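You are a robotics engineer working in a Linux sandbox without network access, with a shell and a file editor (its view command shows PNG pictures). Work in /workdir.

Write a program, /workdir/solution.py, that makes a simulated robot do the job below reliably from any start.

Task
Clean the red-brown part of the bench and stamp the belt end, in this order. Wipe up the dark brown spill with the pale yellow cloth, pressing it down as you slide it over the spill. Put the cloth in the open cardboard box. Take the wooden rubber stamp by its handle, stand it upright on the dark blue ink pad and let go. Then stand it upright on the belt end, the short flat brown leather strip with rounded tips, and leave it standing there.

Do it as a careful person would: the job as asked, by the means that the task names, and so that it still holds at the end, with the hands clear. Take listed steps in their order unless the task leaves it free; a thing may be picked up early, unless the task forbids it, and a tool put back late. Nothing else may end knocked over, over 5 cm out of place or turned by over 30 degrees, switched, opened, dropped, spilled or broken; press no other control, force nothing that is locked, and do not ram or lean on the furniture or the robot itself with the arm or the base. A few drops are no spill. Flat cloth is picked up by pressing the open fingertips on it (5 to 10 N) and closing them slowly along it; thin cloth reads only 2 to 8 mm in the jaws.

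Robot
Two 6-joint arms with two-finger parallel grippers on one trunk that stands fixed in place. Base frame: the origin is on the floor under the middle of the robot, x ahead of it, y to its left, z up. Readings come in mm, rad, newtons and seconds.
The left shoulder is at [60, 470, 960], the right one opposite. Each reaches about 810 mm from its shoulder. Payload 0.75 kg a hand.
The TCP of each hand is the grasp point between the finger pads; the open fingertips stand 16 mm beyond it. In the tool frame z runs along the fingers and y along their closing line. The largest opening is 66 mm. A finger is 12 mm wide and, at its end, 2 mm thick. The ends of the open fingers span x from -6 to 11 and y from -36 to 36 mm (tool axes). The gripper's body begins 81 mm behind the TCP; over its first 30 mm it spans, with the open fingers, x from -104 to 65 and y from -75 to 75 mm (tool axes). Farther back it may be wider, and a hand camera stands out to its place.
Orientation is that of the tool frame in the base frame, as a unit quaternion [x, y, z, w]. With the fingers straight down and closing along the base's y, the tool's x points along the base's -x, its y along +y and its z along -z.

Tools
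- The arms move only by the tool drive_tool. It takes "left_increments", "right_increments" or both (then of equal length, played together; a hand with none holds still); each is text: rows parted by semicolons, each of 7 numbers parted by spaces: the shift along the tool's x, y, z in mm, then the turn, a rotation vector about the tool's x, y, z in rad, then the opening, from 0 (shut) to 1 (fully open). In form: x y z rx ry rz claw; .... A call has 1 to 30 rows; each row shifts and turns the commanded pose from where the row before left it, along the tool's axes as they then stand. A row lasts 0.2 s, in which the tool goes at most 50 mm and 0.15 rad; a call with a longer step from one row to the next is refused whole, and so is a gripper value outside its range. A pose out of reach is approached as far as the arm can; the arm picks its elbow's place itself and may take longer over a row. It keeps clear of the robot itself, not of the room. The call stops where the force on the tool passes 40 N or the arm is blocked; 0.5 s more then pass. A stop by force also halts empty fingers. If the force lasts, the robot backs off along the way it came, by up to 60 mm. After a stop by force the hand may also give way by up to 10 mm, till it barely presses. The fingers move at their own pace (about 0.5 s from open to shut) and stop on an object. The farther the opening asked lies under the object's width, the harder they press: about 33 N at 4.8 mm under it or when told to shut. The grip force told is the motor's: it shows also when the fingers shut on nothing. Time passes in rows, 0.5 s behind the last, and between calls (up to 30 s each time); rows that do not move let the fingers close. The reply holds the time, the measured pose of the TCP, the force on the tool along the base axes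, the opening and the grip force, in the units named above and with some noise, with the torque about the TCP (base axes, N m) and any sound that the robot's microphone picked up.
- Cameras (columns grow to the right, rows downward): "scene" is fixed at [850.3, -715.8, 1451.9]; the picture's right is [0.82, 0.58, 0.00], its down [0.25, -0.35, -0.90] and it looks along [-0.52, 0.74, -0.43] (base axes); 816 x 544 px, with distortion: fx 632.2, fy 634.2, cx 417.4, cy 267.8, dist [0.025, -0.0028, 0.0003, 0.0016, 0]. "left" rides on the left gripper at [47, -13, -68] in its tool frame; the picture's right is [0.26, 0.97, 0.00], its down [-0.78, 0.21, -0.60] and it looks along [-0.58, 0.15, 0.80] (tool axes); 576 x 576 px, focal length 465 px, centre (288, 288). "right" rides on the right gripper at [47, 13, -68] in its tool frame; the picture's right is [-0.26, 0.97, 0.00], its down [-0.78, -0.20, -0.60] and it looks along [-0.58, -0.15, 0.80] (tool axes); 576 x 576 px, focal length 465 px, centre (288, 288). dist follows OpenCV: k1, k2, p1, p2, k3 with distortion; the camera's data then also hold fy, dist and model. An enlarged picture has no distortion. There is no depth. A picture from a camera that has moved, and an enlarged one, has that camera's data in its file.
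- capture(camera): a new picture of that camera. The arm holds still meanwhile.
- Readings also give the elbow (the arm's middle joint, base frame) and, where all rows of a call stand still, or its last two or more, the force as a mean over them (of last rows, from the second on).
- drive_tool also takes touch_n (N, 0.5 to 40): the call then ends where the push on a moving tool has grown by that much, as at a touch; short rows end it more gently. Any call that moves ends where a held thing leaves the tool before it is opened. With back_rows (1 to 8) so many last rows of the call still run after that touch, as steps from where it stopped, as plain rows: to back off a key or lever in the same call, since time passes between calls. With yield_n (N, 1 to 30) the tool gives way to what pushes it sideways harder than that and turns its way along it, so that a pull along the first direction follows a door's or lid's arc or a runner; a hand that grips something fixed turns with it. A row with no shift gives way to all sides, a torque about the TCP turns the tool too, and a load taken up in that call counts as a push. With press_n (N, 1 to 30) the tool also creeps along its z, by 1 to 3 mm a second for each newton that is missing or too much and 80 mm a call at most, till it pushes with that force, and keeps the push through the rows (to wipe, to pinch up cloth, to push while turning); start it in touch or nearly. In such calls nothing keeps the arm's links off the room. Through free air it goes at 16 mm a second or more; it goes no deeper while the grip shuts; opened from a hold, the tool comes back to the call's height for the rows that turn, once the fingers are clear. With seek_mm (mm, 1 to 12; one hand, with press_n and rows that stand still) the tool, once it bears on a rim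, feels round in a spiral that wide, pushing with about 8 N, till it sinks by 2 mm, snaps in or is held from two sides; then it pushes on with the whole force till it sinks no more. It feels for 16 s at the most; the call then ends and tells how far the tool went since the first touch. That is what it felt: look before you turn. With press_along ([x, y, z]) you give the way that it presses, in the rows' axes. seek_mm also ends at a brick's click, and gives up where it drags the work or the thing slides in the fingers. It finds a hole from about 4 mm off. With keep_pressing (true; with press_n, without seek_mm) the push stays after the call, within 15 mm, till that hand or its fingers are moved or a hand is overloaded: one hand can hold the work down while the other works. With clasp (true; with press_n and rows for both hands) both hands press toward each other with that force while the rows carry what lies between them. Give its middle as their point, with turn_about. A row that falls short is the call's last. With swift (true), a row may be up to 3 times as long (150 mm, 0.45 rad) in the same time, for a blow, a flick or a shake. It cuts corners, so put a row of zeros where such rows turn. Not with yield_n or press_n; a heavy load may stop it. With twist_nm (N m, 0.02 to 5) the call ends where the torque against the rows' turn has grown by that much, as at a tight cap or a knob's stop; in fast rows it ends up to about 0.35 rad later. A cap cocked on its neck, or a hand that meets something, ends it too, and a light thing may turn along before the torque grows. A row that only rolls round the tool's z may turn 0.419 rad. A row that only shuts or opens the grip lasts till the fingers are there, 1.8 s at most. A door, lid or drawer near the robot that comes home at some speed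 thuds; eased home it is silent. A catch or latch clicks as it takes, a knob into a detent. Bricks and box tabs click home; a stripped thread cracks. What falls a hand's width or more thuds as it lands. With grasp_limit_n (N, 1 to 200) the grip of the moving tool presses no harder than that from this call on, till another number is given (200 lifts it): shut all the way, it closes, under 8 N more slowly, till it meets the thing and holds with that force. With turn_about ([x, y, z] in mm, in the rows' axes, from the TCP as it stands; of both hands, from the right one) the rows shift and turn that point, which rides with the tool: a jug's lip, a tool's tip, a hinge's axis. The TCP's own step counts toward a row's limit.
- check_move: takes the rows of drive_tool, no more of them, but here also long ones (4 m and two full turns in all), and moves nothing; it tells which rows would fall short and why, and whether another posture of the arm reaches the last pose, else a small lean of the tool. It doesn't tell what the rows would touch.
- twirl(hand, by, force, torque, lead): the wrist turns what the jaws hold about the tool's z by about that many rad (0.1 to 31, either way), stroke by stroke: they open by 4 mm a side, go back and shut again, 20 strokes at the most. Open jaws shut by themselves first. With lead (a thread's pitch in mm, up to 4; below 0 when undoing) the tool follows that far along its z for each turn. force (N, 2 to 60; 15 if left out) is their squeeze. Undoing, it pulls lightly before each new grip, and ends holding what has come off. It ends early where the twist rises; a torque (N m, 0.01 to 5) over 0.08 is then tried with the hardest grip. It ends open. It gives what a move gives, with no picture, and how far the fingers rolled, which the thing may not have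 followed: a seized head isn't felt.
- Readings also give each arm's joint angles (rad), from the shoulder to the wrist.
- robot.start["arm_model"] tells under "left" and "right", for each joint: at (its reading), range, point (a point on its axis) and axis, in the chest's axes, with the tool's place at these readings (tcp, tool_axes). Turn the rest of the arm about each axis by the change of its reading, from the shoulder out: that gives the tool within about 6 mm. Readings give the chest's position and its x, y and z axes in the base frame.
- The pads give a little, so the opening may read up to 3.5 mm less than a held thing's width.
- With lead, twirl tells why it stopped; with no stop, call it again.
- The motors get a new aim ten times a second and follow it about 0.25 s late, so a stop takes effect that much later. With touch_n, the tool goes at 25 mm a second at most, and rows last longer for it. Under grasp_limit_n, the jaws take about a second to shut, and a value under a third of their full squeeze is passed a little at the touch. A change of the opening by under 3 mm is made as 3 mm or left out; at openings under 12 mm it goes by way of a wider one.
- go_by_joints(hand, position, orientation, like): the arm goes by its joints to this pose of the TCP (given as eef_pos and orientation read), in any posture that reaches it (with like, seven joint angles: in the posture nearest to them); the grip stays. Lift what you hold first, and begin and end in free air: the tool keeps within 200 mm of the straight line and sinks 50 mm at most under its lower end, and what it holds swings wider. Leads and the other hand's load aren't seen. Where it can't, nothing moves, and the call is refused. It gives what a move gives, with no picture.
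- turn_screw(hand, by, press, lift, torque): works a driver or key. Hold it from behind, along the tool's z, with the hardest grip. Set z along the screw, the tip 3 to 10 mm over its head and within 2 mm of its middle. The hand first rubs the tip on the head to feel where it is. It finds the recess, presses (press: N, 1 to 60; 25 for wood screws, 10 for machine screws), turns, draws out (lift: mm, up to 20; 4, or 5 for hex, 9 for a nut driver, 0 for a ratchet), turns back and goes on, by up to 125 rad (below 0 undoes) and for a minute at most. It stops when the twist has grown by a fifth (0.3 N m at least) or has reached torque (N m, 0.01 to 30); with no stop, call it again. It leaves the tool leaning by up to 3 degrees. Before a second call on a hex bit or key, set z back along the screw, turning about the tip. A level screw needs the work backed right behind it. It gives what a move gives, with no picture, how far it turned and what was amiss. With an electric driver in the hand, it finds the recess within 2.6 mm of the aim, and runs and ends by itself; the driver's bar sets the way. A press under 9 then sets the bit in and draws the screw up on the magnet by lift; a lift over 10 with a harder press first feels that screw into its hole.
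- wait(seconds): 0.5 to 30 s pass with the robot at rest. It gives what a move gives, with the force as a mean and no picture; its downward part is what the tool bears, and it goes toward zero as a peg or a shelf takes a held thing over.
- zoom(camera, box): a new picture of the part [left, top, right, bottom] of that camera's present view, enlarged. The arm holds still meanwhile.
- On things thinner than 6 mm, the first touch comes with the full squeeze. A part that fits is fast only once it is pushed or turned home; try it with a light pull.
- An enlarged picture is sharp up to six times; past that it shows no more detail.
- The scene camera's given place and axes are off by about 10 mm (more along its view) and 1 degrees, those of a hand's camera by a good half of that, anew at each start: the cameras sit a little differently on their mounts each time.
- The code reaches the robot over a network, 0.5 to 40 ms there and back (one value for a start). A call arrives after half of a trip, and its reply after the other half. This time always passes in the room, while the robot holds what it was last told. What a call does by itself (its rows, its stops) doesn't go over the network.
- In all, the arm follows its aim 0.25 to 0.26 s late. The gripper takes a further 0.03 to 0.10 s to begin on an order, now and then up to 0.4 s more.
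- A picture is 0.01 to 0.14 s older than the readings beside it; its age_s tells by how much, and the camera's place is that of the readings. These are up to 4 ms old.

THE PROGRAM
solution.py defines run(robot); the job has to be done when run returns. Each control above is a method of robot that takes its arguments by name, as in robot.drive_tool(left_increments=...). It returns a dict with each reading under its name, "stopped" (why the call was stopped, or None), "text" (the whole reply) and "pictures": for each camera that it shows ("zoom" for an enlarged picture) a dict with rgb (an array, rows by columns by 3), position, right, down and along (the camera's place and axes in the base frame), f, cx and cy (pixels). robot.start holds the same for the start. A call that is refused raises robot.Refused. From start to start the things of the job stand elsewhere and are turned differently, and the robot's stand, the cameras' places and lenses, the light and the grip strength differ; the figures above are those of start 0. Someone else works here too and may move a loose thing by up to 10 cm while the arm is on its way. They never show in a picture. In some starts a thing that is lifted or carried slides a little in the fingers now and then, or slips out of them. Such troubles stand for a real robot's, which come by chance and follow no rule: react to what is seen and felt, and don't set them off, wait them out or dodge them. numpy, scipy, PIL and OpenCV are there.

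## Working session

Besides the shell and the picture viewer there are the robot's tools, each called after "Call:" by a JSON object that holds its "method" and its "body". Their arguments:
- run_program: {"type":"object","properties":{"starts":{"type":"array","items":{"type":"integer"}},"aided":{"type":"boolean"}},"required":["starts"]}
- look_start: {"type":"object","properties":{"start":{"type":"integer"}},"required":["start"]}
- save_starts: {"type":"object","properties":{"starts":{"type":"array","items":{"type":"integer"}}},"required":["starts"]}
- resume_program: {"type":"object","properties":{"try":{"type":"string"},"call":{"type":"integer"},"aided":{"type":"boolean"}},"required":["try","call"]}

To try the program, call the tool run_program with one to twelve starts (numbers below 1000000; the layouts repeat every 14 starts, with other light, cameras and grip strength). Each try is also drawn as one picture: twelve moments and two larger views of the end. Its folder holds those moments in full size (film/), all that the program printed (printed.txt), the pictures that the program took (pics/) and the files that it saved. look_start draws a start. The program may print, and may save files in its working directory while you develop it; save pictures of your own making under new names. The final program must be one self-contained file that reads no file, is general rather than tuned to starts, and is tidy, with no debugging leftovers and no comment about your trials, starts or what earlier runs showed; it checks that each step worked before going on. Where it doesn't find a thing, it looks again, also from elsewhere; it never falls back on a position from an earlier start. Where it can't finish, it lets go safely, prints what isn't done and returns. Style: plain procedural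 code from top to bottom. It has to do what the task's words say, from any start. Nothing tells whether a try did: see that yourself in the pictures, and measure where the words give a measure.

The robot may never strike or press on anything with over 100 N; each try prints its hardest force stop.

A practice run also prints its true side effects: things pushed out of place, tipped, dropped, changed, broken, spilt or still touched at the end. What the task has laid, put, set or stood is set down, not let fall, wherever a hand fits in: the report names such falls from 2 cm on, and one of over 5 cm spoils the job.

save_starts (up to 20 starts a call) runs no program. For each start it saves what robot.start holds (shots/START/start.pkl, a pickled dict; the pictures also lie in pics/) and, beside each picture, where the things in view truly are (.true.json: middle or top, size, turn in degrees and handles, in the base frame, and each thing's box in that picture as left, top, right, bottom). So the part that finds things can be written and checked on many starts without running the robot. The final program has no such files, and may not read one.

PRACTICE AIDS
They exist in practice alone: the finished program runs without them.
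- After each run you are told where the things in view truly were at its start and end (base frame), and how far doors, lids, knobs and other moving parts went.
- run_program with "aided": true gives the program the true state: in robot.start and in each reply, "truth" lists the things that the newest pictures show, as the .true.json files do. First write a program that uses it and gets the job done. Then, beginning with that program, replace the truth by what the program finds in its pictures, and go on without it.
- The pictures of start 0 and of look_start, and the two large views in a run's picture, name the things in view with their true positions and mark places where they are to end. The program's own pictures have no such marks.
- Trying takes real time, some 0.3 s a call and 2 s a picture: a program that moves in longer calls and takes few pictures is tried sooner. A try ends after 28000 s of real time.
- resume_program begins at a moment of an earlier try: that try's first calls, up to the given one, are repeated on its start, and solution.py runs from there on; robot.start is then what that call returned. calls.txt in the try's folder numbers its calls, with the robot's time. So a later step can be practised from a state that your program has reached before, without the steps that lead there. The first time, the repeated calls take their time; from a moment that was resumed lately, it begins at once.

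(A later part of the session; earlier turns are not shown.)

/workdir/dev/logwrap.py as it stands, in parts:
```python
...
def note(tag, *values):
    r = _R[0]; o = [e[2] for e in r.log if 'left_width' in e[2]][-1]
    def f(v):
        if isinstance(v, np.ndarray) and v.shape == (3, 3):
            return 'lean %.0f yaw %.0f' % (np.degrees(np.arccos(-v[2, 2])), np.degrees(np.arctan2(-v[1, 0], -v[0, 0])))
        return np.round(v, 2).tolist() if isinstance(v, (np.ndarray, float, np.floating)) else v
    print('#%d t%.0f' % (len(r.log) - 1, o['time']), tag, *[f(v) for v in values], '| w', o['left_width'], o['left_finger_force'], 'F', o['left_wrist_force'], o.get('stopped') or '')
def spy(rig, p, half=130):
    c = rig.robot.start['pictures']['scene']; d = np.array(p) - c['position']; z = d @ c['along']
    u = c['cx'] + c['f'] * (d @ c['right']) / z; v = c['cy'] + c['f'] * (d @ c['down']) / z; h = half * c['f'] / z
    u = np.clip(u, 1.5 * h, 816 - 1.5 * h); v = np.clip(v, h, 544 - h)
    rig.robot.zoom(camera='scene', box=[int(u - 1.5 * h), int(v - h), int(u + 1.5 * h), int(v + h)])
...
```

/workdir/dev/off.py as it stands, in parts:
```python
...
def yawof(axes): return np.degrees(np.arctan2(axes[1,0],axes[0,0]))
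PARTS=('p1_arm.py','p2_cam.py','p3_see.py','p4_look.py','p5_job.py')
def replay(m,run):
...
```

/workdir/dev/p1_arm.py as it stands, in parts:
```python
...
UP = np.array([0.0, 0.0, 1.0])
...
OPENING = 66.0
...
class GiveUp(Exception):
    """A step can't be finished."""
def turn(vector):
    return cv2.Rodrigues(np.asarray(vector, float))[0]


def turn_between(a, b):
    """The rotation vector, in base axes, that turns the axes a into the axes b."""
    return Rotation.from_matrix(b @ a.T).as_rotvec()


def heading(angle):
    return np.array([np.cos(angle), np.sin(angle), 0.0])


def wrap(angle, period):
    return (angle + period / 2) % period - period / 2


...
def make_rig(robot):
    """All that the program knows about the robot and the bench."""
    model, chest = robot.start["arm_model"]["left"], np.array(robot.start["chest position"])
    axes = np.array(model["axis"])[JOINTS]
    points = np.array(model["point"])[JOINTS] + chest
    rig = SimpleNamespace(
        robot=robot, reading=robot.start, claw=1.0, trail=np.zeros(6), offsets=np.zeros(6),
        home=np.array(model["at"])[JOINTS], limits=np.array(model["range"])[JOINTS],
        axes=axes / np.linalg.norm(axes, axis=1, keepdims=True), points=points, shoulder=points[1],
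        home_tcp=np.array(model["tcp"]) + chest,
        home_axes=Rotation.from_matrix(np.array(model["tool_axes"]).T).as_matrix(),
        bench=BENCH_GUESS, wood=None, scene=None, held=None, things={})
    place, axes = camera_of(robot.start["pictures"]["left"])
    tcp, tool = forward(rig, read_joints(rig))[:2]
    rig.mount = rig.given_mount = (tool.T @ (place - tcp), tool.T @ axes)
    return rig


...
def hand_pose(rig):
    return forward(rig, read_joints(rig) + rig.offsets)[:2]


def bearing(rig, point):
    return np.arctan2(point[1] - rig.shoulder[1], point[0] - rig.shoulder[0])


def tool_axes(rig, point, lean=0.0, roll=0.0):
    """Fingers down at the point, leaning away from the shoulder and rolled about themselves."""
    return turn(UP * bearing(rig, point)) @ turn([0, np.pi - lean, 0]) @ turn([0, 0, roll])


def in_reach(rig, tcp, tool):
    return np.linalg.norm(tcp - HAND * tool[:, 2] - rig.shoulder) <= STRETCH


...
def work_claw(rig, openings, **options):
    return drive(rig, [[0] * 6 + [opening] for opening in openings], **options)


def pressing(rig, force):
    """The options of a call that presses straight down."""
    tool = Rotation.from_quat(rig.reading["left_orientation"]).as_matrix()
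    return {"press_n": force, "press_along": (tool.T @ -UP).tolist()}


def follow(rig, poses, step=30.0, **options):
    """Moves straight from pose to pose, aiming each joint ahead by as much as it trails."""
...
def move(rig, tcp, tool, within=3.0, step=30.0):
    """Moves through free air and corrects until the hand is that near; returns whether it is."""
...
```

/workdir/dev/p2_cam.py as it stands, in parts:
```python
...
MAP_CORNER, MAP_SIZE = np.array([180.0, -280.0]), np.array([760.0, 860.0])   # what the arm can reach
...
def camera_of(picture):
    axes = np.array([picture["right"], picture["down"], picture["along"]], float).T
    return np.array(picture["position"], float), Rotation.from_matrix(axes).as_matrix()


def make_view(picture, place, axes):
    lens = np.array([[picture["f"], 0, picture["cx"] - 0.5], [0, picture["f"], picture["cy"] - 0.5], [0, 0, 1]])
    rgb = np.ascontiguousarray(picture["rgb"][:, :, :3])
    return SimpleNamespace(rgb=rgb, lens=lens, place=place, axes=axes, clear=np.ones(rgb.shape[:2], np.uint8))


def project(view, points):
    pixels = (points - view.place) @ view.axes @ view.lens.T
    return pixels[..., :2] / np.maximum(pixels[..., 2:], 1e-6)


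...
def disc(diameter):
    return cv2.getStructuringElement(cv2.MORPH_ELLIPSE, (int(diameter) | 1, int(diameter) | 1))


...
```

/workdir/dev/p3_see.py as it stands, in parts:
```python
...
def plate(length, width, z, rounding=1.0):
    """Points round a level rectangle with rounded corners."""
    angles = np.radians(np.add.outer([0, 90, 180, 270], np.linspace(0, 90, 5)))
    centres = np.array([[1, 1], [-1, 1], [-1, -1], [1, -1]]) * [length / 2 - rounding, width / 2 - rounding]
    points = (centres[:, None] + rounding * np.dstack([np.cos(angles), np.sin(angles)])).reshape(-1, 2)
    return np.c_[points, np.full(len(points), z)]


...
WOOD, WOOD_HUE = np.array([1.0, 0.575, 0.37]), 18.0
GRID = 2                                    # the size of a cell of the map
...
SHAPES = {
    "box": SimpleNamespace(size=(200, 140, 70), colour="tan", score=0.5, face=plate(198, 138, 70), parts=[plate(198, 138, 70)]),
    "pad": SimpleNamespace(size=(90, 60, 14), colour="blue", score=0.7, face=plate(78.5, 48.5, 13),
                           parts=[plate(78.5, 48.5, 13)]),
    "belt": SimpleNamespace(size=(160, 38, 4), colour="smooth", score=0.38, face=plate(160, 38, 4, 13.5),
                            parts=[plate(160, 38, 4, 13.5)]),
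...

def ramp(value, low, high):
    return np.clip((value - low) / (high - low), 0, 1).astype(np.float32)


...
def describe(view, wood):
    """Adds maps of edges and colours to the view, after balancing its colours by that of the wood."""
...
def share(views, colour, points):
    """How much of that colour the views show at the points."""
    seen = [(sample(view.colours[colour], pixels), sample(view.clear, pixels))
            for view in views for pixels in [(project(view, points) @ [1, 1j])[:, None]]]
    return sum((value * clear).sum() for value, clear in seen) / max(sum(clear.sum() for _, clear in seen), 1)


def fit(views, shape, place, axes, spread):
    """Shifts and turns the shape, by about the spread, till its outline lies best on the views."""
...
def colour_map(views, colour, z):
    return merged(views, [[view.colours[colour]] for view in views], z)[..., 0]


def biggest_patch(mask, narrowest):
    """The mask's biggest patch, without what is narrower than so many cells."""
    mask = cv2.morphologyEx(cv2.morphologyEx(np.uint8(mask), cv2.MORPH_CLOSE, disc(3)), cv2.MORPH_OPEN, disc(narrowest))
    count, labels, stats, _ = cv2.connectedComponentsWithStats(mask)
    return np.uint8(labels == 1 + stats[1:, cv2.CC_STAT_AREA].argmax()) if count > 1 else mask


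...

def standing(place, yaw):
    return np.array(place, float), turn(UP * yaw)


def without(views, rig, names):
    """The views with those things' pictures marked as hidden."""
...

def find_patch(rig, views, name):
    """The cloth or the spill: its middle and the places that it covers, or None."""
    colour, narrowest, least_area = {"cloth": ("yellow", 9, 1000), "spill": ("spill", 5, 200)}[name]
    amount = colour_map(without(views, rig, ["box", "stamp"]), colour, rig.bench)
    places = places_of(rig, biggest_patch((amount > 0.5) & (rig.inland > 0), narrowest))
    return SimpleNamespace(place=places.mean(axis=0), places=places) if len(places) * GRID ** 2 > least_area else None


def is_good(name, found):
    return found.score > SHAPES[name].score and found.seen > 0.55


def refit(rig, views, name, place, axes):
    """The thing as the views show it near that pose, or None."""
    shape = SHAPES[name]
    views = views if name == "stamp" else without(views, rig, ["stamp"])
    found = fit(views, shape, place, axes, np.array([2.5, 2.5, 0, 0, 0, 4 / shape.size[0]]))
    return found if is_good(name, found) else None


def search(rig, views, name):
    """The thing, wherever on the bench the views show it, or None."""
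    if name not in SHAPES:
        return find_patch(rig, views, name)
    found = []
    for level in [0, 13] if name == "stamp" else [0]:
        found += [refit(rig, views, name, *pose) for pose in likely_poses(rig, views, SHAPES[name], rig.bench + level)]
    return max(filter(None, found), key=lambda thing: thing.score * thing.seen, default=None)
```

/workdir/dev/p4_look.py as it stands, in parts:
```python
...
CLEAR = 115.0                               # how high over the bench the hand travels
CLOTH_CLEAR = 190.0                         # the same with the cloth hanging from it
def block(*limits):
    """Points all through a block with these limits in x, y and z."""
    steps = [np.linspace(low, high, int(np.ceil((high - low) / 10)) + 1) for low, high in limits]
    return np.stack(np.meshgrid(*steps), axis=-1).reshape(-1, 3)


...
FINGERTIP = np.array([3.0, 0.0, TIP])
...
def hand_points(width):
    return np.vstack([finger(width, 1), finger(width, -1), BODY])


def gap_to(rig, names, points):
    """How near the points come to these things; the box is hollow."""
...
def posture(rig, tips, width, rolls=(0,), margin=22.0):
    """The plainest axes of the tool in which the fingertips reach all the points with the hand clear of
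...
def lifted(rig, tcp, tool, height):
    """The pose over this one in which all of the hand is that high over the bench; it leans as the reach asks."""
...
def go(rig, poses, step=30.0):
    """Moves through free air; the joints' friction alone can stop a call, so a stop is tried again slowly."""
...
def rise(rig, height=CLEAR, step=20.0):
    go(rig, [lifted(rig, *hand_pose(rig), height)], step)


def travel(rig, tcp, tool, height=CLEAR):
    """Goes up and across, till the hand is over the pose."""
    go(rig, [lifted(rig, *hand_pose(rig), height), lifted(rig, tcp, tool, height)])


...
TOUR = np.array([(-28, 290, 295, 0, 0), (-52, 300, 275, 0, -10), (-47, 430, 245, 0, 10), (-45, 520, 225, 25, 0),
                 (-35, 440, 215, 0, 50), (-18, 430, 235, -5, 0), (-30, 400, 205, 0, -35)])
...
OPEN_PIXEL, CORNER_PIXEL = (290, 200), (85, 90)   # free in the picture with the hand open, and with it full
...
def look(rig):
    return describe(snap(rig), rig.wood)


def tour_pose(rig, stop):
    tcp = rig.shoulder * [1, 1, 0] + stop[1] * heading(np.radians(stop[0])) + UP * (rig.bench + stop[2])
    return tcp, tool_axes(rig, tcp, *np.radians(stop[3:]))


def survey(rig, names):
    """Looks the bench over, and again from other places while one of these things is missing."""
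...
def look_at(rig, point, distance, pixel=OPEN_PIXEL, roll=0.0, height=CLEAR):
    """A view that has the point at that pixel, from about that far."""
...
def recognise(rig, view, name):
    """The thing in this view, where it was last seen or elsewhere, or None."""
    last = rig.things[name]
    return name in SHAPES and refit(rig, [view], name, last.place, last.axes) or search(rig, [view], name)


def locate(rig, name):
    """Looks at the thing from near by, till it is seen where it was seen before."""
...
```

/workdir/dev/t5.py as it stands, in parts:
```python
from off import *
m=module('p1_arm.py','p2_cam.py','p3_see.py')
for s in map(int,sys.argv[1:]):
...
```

View /workdir/dev/a.jpg

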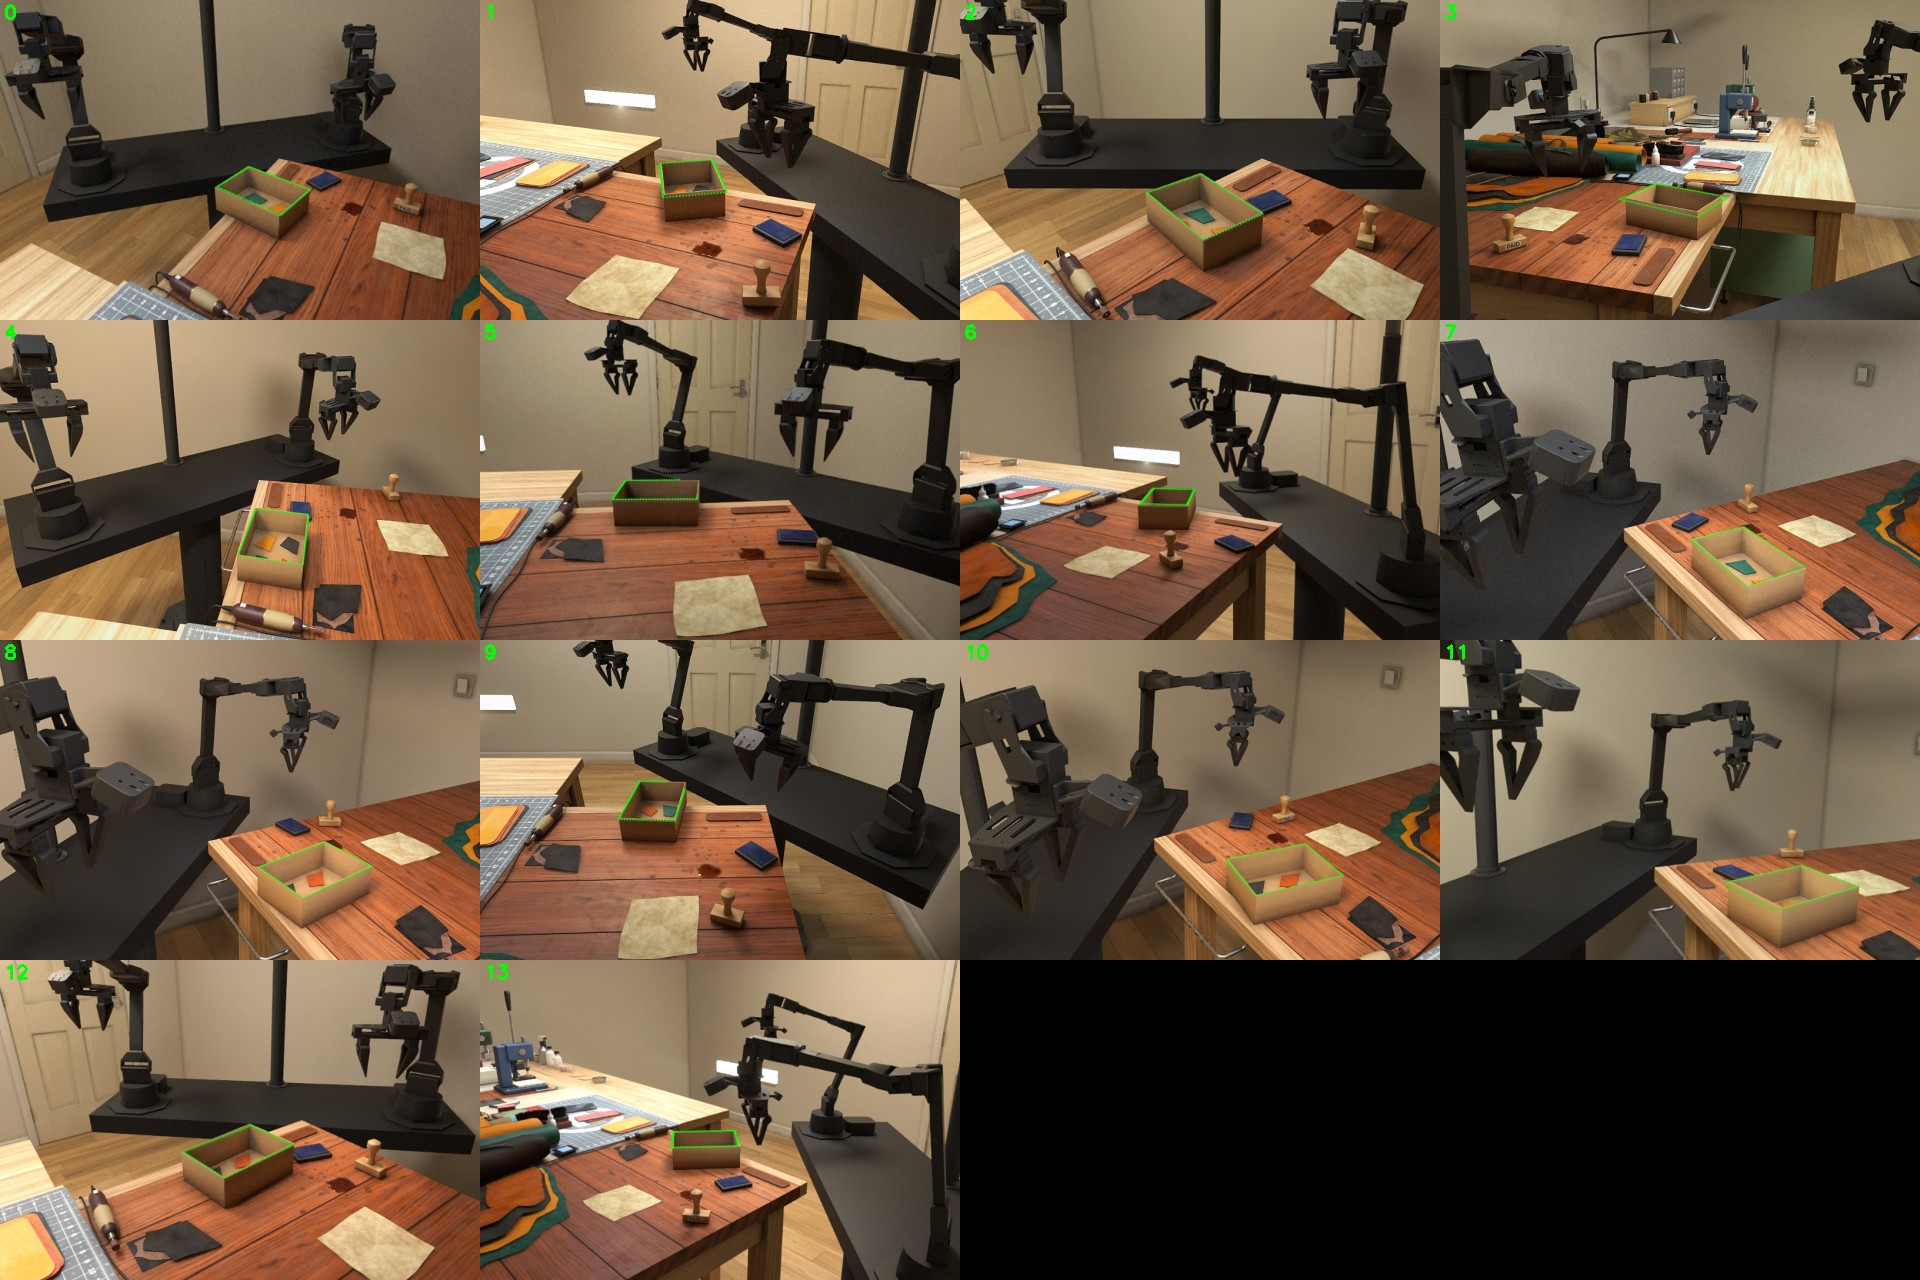

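```bash
cd /workdir/dev && python - <<'E'
s=open('p3_see.py').read()
a=s.index('def biggest_patch'); b=s.index('def standing')
s=s[:a]+'''def patches(mask, narrowest):
    """The mask's patches, numbered from 1, without what is narrower than so many cells."""
    mask = cv2.morphologyEx(np.uint8(mask), cv2.MORPH_CLOSE, disc(3))
    return cv2.connectedComponents(cv2.morphologyEx(mask, cv2.MORPH_OPEN, disc(narrowest)))[1]


def places_of(rig, mask):
    cells = np.argwhere(mask)[:, ::-1]
    return np.c_[MAP_CORNER + GRID * cells, np.full(len(cells), rig.bench)]


'''+s[b:]
a=s.index('def find_patch'); b=s.index('def is_good')
s=s[:a]+'''def find_patch(rig, views, name):
    """The cloth or the spill: its middle and the places that it covers, or None."""
    colour, core, narrowest, least_area = PATCHES[name]
    views = without(views, rig, ["box", "stamp"])
    labels = patches((colour_map(views, colour, rig.bench) > 0.5) & (rig.inland > 4), narrowest)
    areas = np.bincount(labels.ravel(), (colour_map(views, core, rig.bench) * (labels > 0)).ravel()) * GRID ** 2
    if areas.max() < least_area:
        return None
    places = places_of(rig, labels == areas.argmax())
    return SimpleNamespace(place=places.mean(axis=0), places=places)


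'''+s[b:]
s=s.replace('''

def ramp(''','''
# What has no fixed shape: its colour, the colour of its core, its least width in cells and the core's least area.
PATCHES = {"cloth": ("yellow", "yellow", 9, 1200), "spill": ("trace", "spill", 5, 80)}


def ramp(''',1)
s=s.replace("    if name not in SHAPES:\n","    if name in PATCHES:\n")
open('p3_see.py','w').write(s)

s=open('p1_arm.py').read()
s=s.replace("scene=None, held=None",'scene=robot.start["pictures"]["scene"], held=None')
open('p1_arm.py','w').write(s)

s=open('p4_look.py').read()
s+='''

def box_has_stayed(rig):
    """Whether the fixed camera still shows the box's edges where it showed them the last time."""
    box, face = rig.things["box"], SHAPES["box"].face
    earlier, rig.scene = rig.scene, rig.robot.capture(camera="scene")["pictures"]["scene"]
    before, now = (describe(make_view(picture, *camera_of(picture)), 200 * WOOD) for picture in (earlier, rig.scene))
    hull = cv2.convexHull(np.int32(project(now, box.place + np.vstack([face, face * [1, 1, 0]]) @ box.axes.T)))
    inside = cv2.fillConvexPoly(np.zeros(now.edges.shape, np.uint8), hull, 1) > 0
    kept = np.vdot(before.edges[inside], now.edges[inside]).real / np.vdot(before.edges[inside], before.edges[inside]).real
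    note("box kept", kept)
    return kept > 0.6
'''
open('p4_look.py','w').write(s)
E
cat > p5_job.py <<'E'
# ---------------------------------------------------------------- the cloth

PINCH_FORCE, WIPE_FORCE = 7.0, 8.0
LANE = 16.0                                 # between two strokes of the cloth
LEAST_GAP = 5.0                             # between the hand and a thing that it isn't to touch


def holds_cloth(rig):
    return rig.claw == 0 and 0.8 < rig.reading["left_width"] < 16.0


def let_go(rig, opening=1.0):
    work_claw(rig, np.linspace(rig.reading["left_width"] / OPENING + 0.08, opening, 5).clip(0, 1))
    rig.held = None


def cheapest(options):
    """Of options that begin with their cost and the gap that they leave, the rest of the cheapest."""
    _, gap, *rest = min(options, key=lambda option: option[0])
    note("plan", gap, *[value for value in rest if np.size(value) < 10])
    if gap < LEAST_GAP:
        raise GiveUp("there is no room for the hand, or the place is out of reach")
    return rest


def pick_cloth(rig):
    """Pinches the cloth near its middle and lifts it."""
    for _ in range(5):
        if rig.claw < 1:
            let_go(rig)
        cloth = locate(rig, "cloth")
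        options = []
        for nearer in (0, 12, 24, 36):
            tip = cloth.place - nearer * heading(bearing(rig, cloth.place)) + 2 * UP
            cost, gap, tool = posture(rig, [tip, tip + 30 * UP], OPENING)
            options.append((cost + 0.25 * nearer, gap, tip, tool))
        tip, tool = cheapest(options)
        tcp = tip - tool @ FINGERTIP
        travel(rig, tcp, tool)
        go(rig, [(tcp + 40 * UP, tool)], 20)
        move(rig, tcp + 25 * UP, tool, within=5)
        under = share([look(rig)], "yellow", tip + plate(40, 40, 0, 20))
        note("under", under)
        if under < 0.6:
            continue
        follow(rig, [(tcp + 3 * UP, tool)], 6)
        work_claw(rig, [1] * 12, **pressing(rig, PINCH_FORCE))
        work_claw(rig, [*np.linspace(0.95, 0, 15), 0, 0, 0], **pressing(rig, PINCH_FORCE))
        note("pinched", hand_pose(rig)[0] - tcp)
        rise(rig, CLOTH_CLEAR, 15)
        if holds_cloth(rig):
            return
    raise GiveUp("the cloth can't be picked up")


def strokes(places, angle, beyond):
    """A path over the places, to and fro at that angle, that goes so far beyond them."""
    along, across = heading(angle), heading(angle + np.pi / 2)
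    ahead, aside = places @ along, places @ across
    half = max(np.ptp(aside) / 2 + min(beyond - 8, 0), 4)
    path = []
    for k, lane in enumerate((aside.min() + aside.max()) / 2 + np.linspace(-half, half, int(2 * half / LANE) + 2)):
        near = ahead[np.abs(aside - lane) <= max(LANE, np.abs(aside - lane).min())]
        ends = (near.min() + near.max()) / 2 + np.array([1, -1]) * max(np.ptp(near) / 2 + beyond, 14) * (-1) ** k
        path += [end * along + lane * across + UP * (places[0, 2] + 3) for end in ends]
    return np.array(path)


def wipe(rig, places, angle):
    """Presses the cloth down and slides it over the places."""
    options = []
    for beyond in (16, 4, -8):
        path = strokes(places, angle, beyond)
        cost, gap, tool = posture(rig, path, 3.0, rolls=(0, -30, 30, -60, 60, -90, 90))
        options.append((cost - 0.6 * beyond, gap, beyond, path, tool))
        if gap > 18:
            break
    _, path, tool = cheapest(options)
    tcps = path - tool @ FINGERTIP
    travel(rig, tcps[0], tool, CLOTH_CLEAR)
    go(rig, [(tcps[0] + 25 * UP, tool)], 20)
    follow(rig, [(tcps[0] + 5 * UP, tool)], 6)
    wiped = holds_cloth(rig)
    if wiped:
        work_claw(rig, [0] * 10, **pressing(rig, WIPE_FORCE))
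        level = UP * (hand_pose(rig)[0][2] - tcps[0][2])
        wiped = not follow(rig, [(tcp + level, tool) for tcp in tcps[1:]], 10, **pressing(rig, WIPE_FORCE))
        note("wiped", level[2], hand_pose(rig)[0] - tcps[-1])
        spy(rig, tcps[0])
    rise(rig, CLOTH_CLEAR)
    return wiped and holds_cloth(rig)


def left_of_spill(rig):
    """The places at and round the spill that are still tinged by it, or None if they can't be seen."""
    spill = rig.things["spill"]
    for roll, distance in [(0, 330), (0.7, 380), (-0.7, 380), (1.4, 400)]:
        if rig.claw == 0:
            view = look_at(rig, spill.place, distance, CORNER_PIXEL, roll, CLOTH_CLEAR)
        else:
            view = look_at(rig, spill.place, 250, OPEN_PIXEL, roll)
        views = without([view], rig, ["box", "stamp"])
        shown = places_of(rig, colour_map(views, "reddish", rig.bench) > 0.5)
        part = np.mean(cdist(spill.places, shown).min(axis=1, initial=np.inf) < GRID)
        places = places_of(rig, patches(colour_map(views, "trace", rig.bench) > 0.5, 3))
        places = places[cdist(places, spill.places).min(axis=1) < 25]
        note("left", part, len(places) * GRID ** 2)
        if part > 0.95:
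            return places if len(places) * GRID ** 2 > 25 else places[:0]
    return None


def wipe_up(rig):
    """Wipes over all of the spill twice, and then over whatever still shows of it."""
    spill = rig.things["spill"]
    places, passes = spill.places, 0
    for attempt in range(9):
        if not holds_cloth(rig):
            pick_cloth(rig)
        passes += wipe(rig, places, bearing(rig, spill.place) + attempt % 2 * np.pi / 2)
        if passes >= 2:
            places = left_of_spill(rig)
            if places is None:
                places = spill.places
            elif len(places) == 0:
                return
    raise GiveUp("some of the spill still shows")


def lay_cloth_down(rig):
    """Lays the cloth on the bench where the spill was."""
    tip = rig.things["spill"].place + 30 * UP
    _, _, tool = posture(rig, [tip], OPENING)
    travel(rig, tip - tool @ FINGERTIP, tool, CLOTH_CLEAR)
    go(rig, [(tip - tool @ FINGERTIP, tool)], 15)
    let_go(rig)
    rig.things["cloth"].place = rig.things["spill"].place
    rise(rig)


def plan_drop(rig, box):
    """The pose in which the fingers are as deep in the box, and as near its middle, as the hand allows."""
    options = []
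    for nearer, height in product((0, 12, 24), (50, 62, 74, 86, 98)):
        tip = box.place - nearer * heading(bearing(rig, box.place)) + height * UP
        cost, gap, tool = posture(rig, [tip], 36.0, margin=18.0)
        options.append((cost + 0.5 * nearer + 0.5 * height, gap, nearer, height, tip, tool))
    _, _, tip, tool = cheapest(options)
    return tip - tool @ FINGERTIP, tool


def bring_over_box(rig):
    """Carries the cloth till it hangs over the box; returns the pose to let it go in, or None."""
    for _ in range(3):
        box = rig.things["box"]
        pose = plan_drop(rig, box)
        travel(rig, *pose, CLOTH_CLEAR)
        rig.reading = rig.robot.wait(seconds=1.0)
        spy(rig, box.place + 70 * UP, 170)
        if not holds_cloth(rig):
            return None
        if box_has_stayed(rig):
            return pose
        found = recognise(rig, look_at(rig, box.place, 520, (105, 115), height=CLOTH_CLEAR), "box")
        note("box again", found and found.place - box.place, found and found.score)
        if not found:
            lay_cloth_down(rig)
            locate(rig, "box")
            return None
        rig.things["box"] = found
    return None


def cloth_in_box(rig):
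    """Whether the cloth shows inside the box, and none of it beside the box."""
    box = rig.things["box"]
    for roll, pixel in [(0, (290, 150)), (0.6, (290, 110))]:
        view = look_at(rig, box.place + 35 * UP, 300, pixel, roll)
        inside = share([view], "yellow", box.place + block((-85, 85), (-55, 55), (66, 66)) @ box.axes.T)
        outside = find_patch(rig, [view], "cloth")
        note("in box", inside, outside and outside.place)
        spy(rig, box.place + 70 * UP, 170)
        if outside:
            rig.things["cloth"] = outside
            return False
        if inside > 0.04:
            return True
    return False


def stow_cloth(rig):
    for _ in range(4):
        if not holds_cloth(rig):
            pick_cloth(rig)
        pose = bring_over_box(rig)
        if pose:
            go(rig, [(pose[0] + 12 * UP, pose[1])], 12)
            move(rig, *pose, within=6, step=5)
            note("down", hand_pose(rig)[0] - pose[0])
            spy(rig, rig.things["box"].place + 70 * UP, 170)
            let_go(rig, 0.55)
            rise(rig, CLEAR + 30)
        if rig.claw < 1:
            let_go(rig)
        if cloth_in_box(rig):
            return
    raise GiveUp("the cloth doesn't lie in the box")


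# ---------------------------------------------------------------- the stamp

GRIP = np.array([2.5, 0.0, 0.0])            # where the handle lies between the fingers
GRIP_HEIGHT = 56.0                          # over the stamp's sole
SKEW = -0.26                                # turned so from the closing line, the stamp lies across the picture
CARRY = 30.0                                # the sole's height over the bench on the way
SET_FORCE = 4.0
TOPS = {"pad": 13.0, "belt": 4.0}
SLACK = {"pad": (9.0, 9.0, 0.3), "belt": (20.0, 4.5, 0.15)}   # along, across and in turn


def yaw_of(axes):
    return np.arctan2(axes[1, 0], axes[0, 0])


def roll_of(rig, tcp, tool):
    return wrap(bearing(rig, tcp) + np.pi - yaw_of(tool), 2 * np.pi)


def holds_stamp(rig):
    return rig.claw == 0 and 16.0 < rig.reading["left_width"] < 31.0


def stands_on(rig, name):
    stamp, target = rig.things["stamp"], rig.things[name]
    off = [*((stamp.place - target.place) @ target.axes)[:2], wrap(yaw_of(stamp.axes) - yaw_of(target.axes), np.pi)]
    note("off " + name, np.array(off), stamp.score, target.score)
    return np.all(np.abs(off) <= SLACK[name])


def goal_on(rig, name):
    return rig.things[name].place + TOPS[name] * UP, yaw_of(rig.things[name].axes)


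def hand_for(rig, held, place, yaw, roll=0.0):
    """The hand's pose in which the stamp that it holds so stands at the place; of the two, the one in reach
    that is nearer to this roll."""
    tools = [turn(UP * (yaw + flip)) @ held[1].T for flip in (0, np.pi)]
    return min([(place - tool @ held[0], tool) for tool in tools], key=lambda pose: (
        not in_reach(rig, pose[0] + 10 * UP, pose[1]), abs(roll_of(rig, *pose) - roll)))


def plan_grip(rig, stamp, name):
    """The tool's axes for taking the stamp, such that it can be stood on that thing."""
    options, hand = [], hand_points(OPENING)
    for lean, roll in product(np.radians(np.arange(0, 45, 3)), np.radians(np.arange(-100, 101, 10))):
        tool = tool_axes(rig, stamp.place, lean, roll)
        tcp = stamp.place + GRIP_HEIGHT * UP - tool @ GRIP
        there = hand_for(rig, (tool.T @ (stamp.place - tcp), tool.T @ stamp.axes), *goal_on(rig, name))
        if all(in_reach(rig, at + 35 * UP, axes) for at, axes in [(tcp, tool), there]):
            gap = min(gap_to(rig, ["box"], at + hand @ axes.T) for at, axes in [(tcp, tool), there])
            skew = wrap(yaw_of(tool) + np.pi / 2 - yaw_of(stamp.axes) - SKEW, np.pi)
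            cost = 6 * lean + 6 * skew ** 2 + 0.3 * (roll ** 2 + roll_of(rig, *there) ** 2) + 0.2 * max(20 - gap, 0)
            options.append((cost, gap, np.degrees([lean, roll, skew, roll_of(rig, *there)]), tool))
    return cheapest(options or [(0, 0)])[1]


def take_stamp(rig, name):
    """Grips the stamp's handle; returns whether it did."""
    stamp = rig.things["stamp"]
    tool = plan_grip(rig, stamp, name)
    travel(rig, stamp.place + (GRIP_HEIGHT + 60) * UP, tool, stamp.place[2] - rig.bench + 100)
    for above, within in [(20, 4), (0, 2)]:
        found = refit(rig, [look(rig)], "stamp", stamp.place, stamp.axes)
        if not found:
            return False
        note("stamp at", above, found.place - stamp.place, found.score, found.seen)
        stamp = rig.things["stamp"] = found
        move(rig, stamp.place + (GRIP_HEIGHT + above) * UP - tool @ GRIP, tool, within, 12)
    work_claw(rig, [0.7, 0.55, 0.45, 0, 0])
    tcp, tool = hand_pose(rig)
    rig.held = (tool.T @ (stamp.place - tcp), tool.T @ stamp.axes)
    note("gripped", rig.held[0])
    if not holds_stamp(rig):
        let_go(rig)
    return rig.held is not None


def see_held(rig):
    """Notes how the stamp lies in the fingers; returns the view."""
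    view = look(rig)
    tcp, tool = hand_pose(rig)
    found = fit([view], SHAPES["stamp"], tcp + tool @ rig.held[0], tool @ rig.held[1],
                np.array([1.5, 1.5, 2.5, 0.04, 0.04, 0.06]))
    note("held", tool.T @ (found.place - tcp) - rig.held[0], np.degrees(turn_between(tool @ rig.held[1], found.axes)),
         found.score, found.seen)
    if found.score > 0.4:
        rig.held = (tool.T @ (found.place - tcp), tool.T @ found.axes)
    rig.things["stamp"].place, rig.things["stamp"].axes = tcp + tool @ rig.held[0], tool @ rig.held[1]
    return view


def carry(rig, place, yaw):
    """Carries the stamp low over the bench till it hangs over the place."""
    tcp, tool = hand_pose(rig)
    sole = tcp + tool @ rig.held[0]
    there, axes = hand_for(rig, rig.held, place, yaw)
    height = rig.bench + CARRY
    if gap_to(rig, ["box"], np.linspace(sole, place, 30)) < 45:
        height += SHAPES["box"].size[2] - 10
    start, end = tcp + UP * (height - sole[2]), there + UP * (height - place[2])
    half = (start + end) / 2
    half_roll = (roll_of(rig, end, axes) - roll_of(rig, start, tool)) / 2
    go(rig, [(start, tool)], 8)
    if holds_stamp(rig):
        halfway = turn(UP * (bearing(rig, half) - bearing(rig, start) - half_roll)) @ tool
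        go(rig, [(half, halfway), (end, axes)], 18)


def hover(rig, place, yaw, above):
    tcp, tool = hand_for(rig, rig.held, place, yaw, roll_of(rig, *hand_pose(rig)))
    if above:
        move(rig, tcp + above * UP, tool, within=2, step=8)
    else:
        follow(rig, [(tcp, tool)], 3)
    note("hover", hand_pose(rig)[0] - tcp)


def set_down(rig, place, yaw):
    """Stands the stamp at the place that it hangs over, lets go and draws the hand up."""
    hover(rig, place, yaw, 0)
    work_claw(rig, [0] * 8, **pressing(rig, SET_FORCE))
    tcp, tool = hand_pose(rig)
    note("set", tcp + tool @ rig.held[0] - place)
    rig.things["stamp"].place, rig.things["stamp"].axes = standing(place, yaw_of(tool @ rig.held[1]))
    spy(rig, place + 30 * UP, 70)
    let_go(rig)
    go(rig, [lifted(rig, tcp, tool, place[2] - rig.bench + 100)], 12)


def stand_stamp_on(rig, name):
    for _ in range(3):
        locate(rig, "stamp")
        locate(rig, name)
        if stands_on(rig, name):
            return
        if not take_stamp(rig, name):
            continue
        carry(rig, *goal_on(rig, name))
        for above in (16, 10):
            if not holds_stamp(rig):
                break
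            view = see_held(rig)
            last = rig.things[name]
            found = fit(without([view], rig, ["stamp"]), SHAPES[name], last.place, last.axes, np.array([2, 2, 0, 0, 0, 0.02]))
            note("target", found.place - last.place, found.score, found.seen, found.colour)
            hover(rig, *goal_on(rig, name), above)
        if holds_stamp(rig):
            set_down(rig, *goal_on(rig, name))
        else:
            note("LOST")
            let_go(rig)
    raise GiveUp(f"the stamp doesn't stand on the {name}")


# ---------------------------------------------------------------- the job

def run(robot):
    rig = make_rig(robot)
    survey(rig, ["stamp", "box", "pad", "belt", "cloth", "spill"])
    note("survey", rig.bench, *[thing.place for thing in rig.things.values()])
    wipe_up(rig)
    stow_cloth(rig)
    left_of_spill(rig)
    stand_stamp_on(rig, "pad")
    stand_stamp_on(rig, "belt")
    travel(rig, *tour_pose(rig, TOUR[0]))
E
./build.sh p1_arm.py p2_cam.py p3_see.py p4_look.py p5_job.py logwrap.py; sed -i 's/^    ms=None//' t5.py; timeout 500 python t5.py 15 24 27 | grep -v '^    '
```

```text
1206 ../solution.py
15 9s j0 0.2 stamp [-3.1  2. ] 0.8 s0.86 c0.97 | box [-1.4  3.4] 0.4 s0.79 c0.78 | pad [-2.5  1.5] 0.1 s0.96 c1.00 | belt [-3.   1.8] 0.6 s0.48 c0.71 | cloth [-1.4  3.2] a19512 | spill [-5.6  3. ] a1908
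24 9s j0 -1.2 stamp [ 8.  -5.7] -0.3 s0.84 c1.00 | box [ 5.  -3.7] -0.1 s0.78 c0.79 | pad [ 7.1 -4.7] -0.8 s0.96 c1.00 | belt [ 5.8 -3.5] 0.4 s0.60 c0.72 | cloth [ 9.4 -6.2] a19744 | spill [ 4.8 -6.5] a1772
27 9s j0 0.2 stamp [ 6.1 -4.3] -0.1 s0.76 c0.71 | box [ 2.4 -2.6] -0.2 s0.79 c0.90 | pad [ 3.9 -3.8] -0.3 s0.97 c1.00 | belt [ 4.1 -3. ] -0.3 s0.58 c0.70 | cloth [ 7.6 -6.7] a19928 | spill [ 2.2 -4.5] a2004
```

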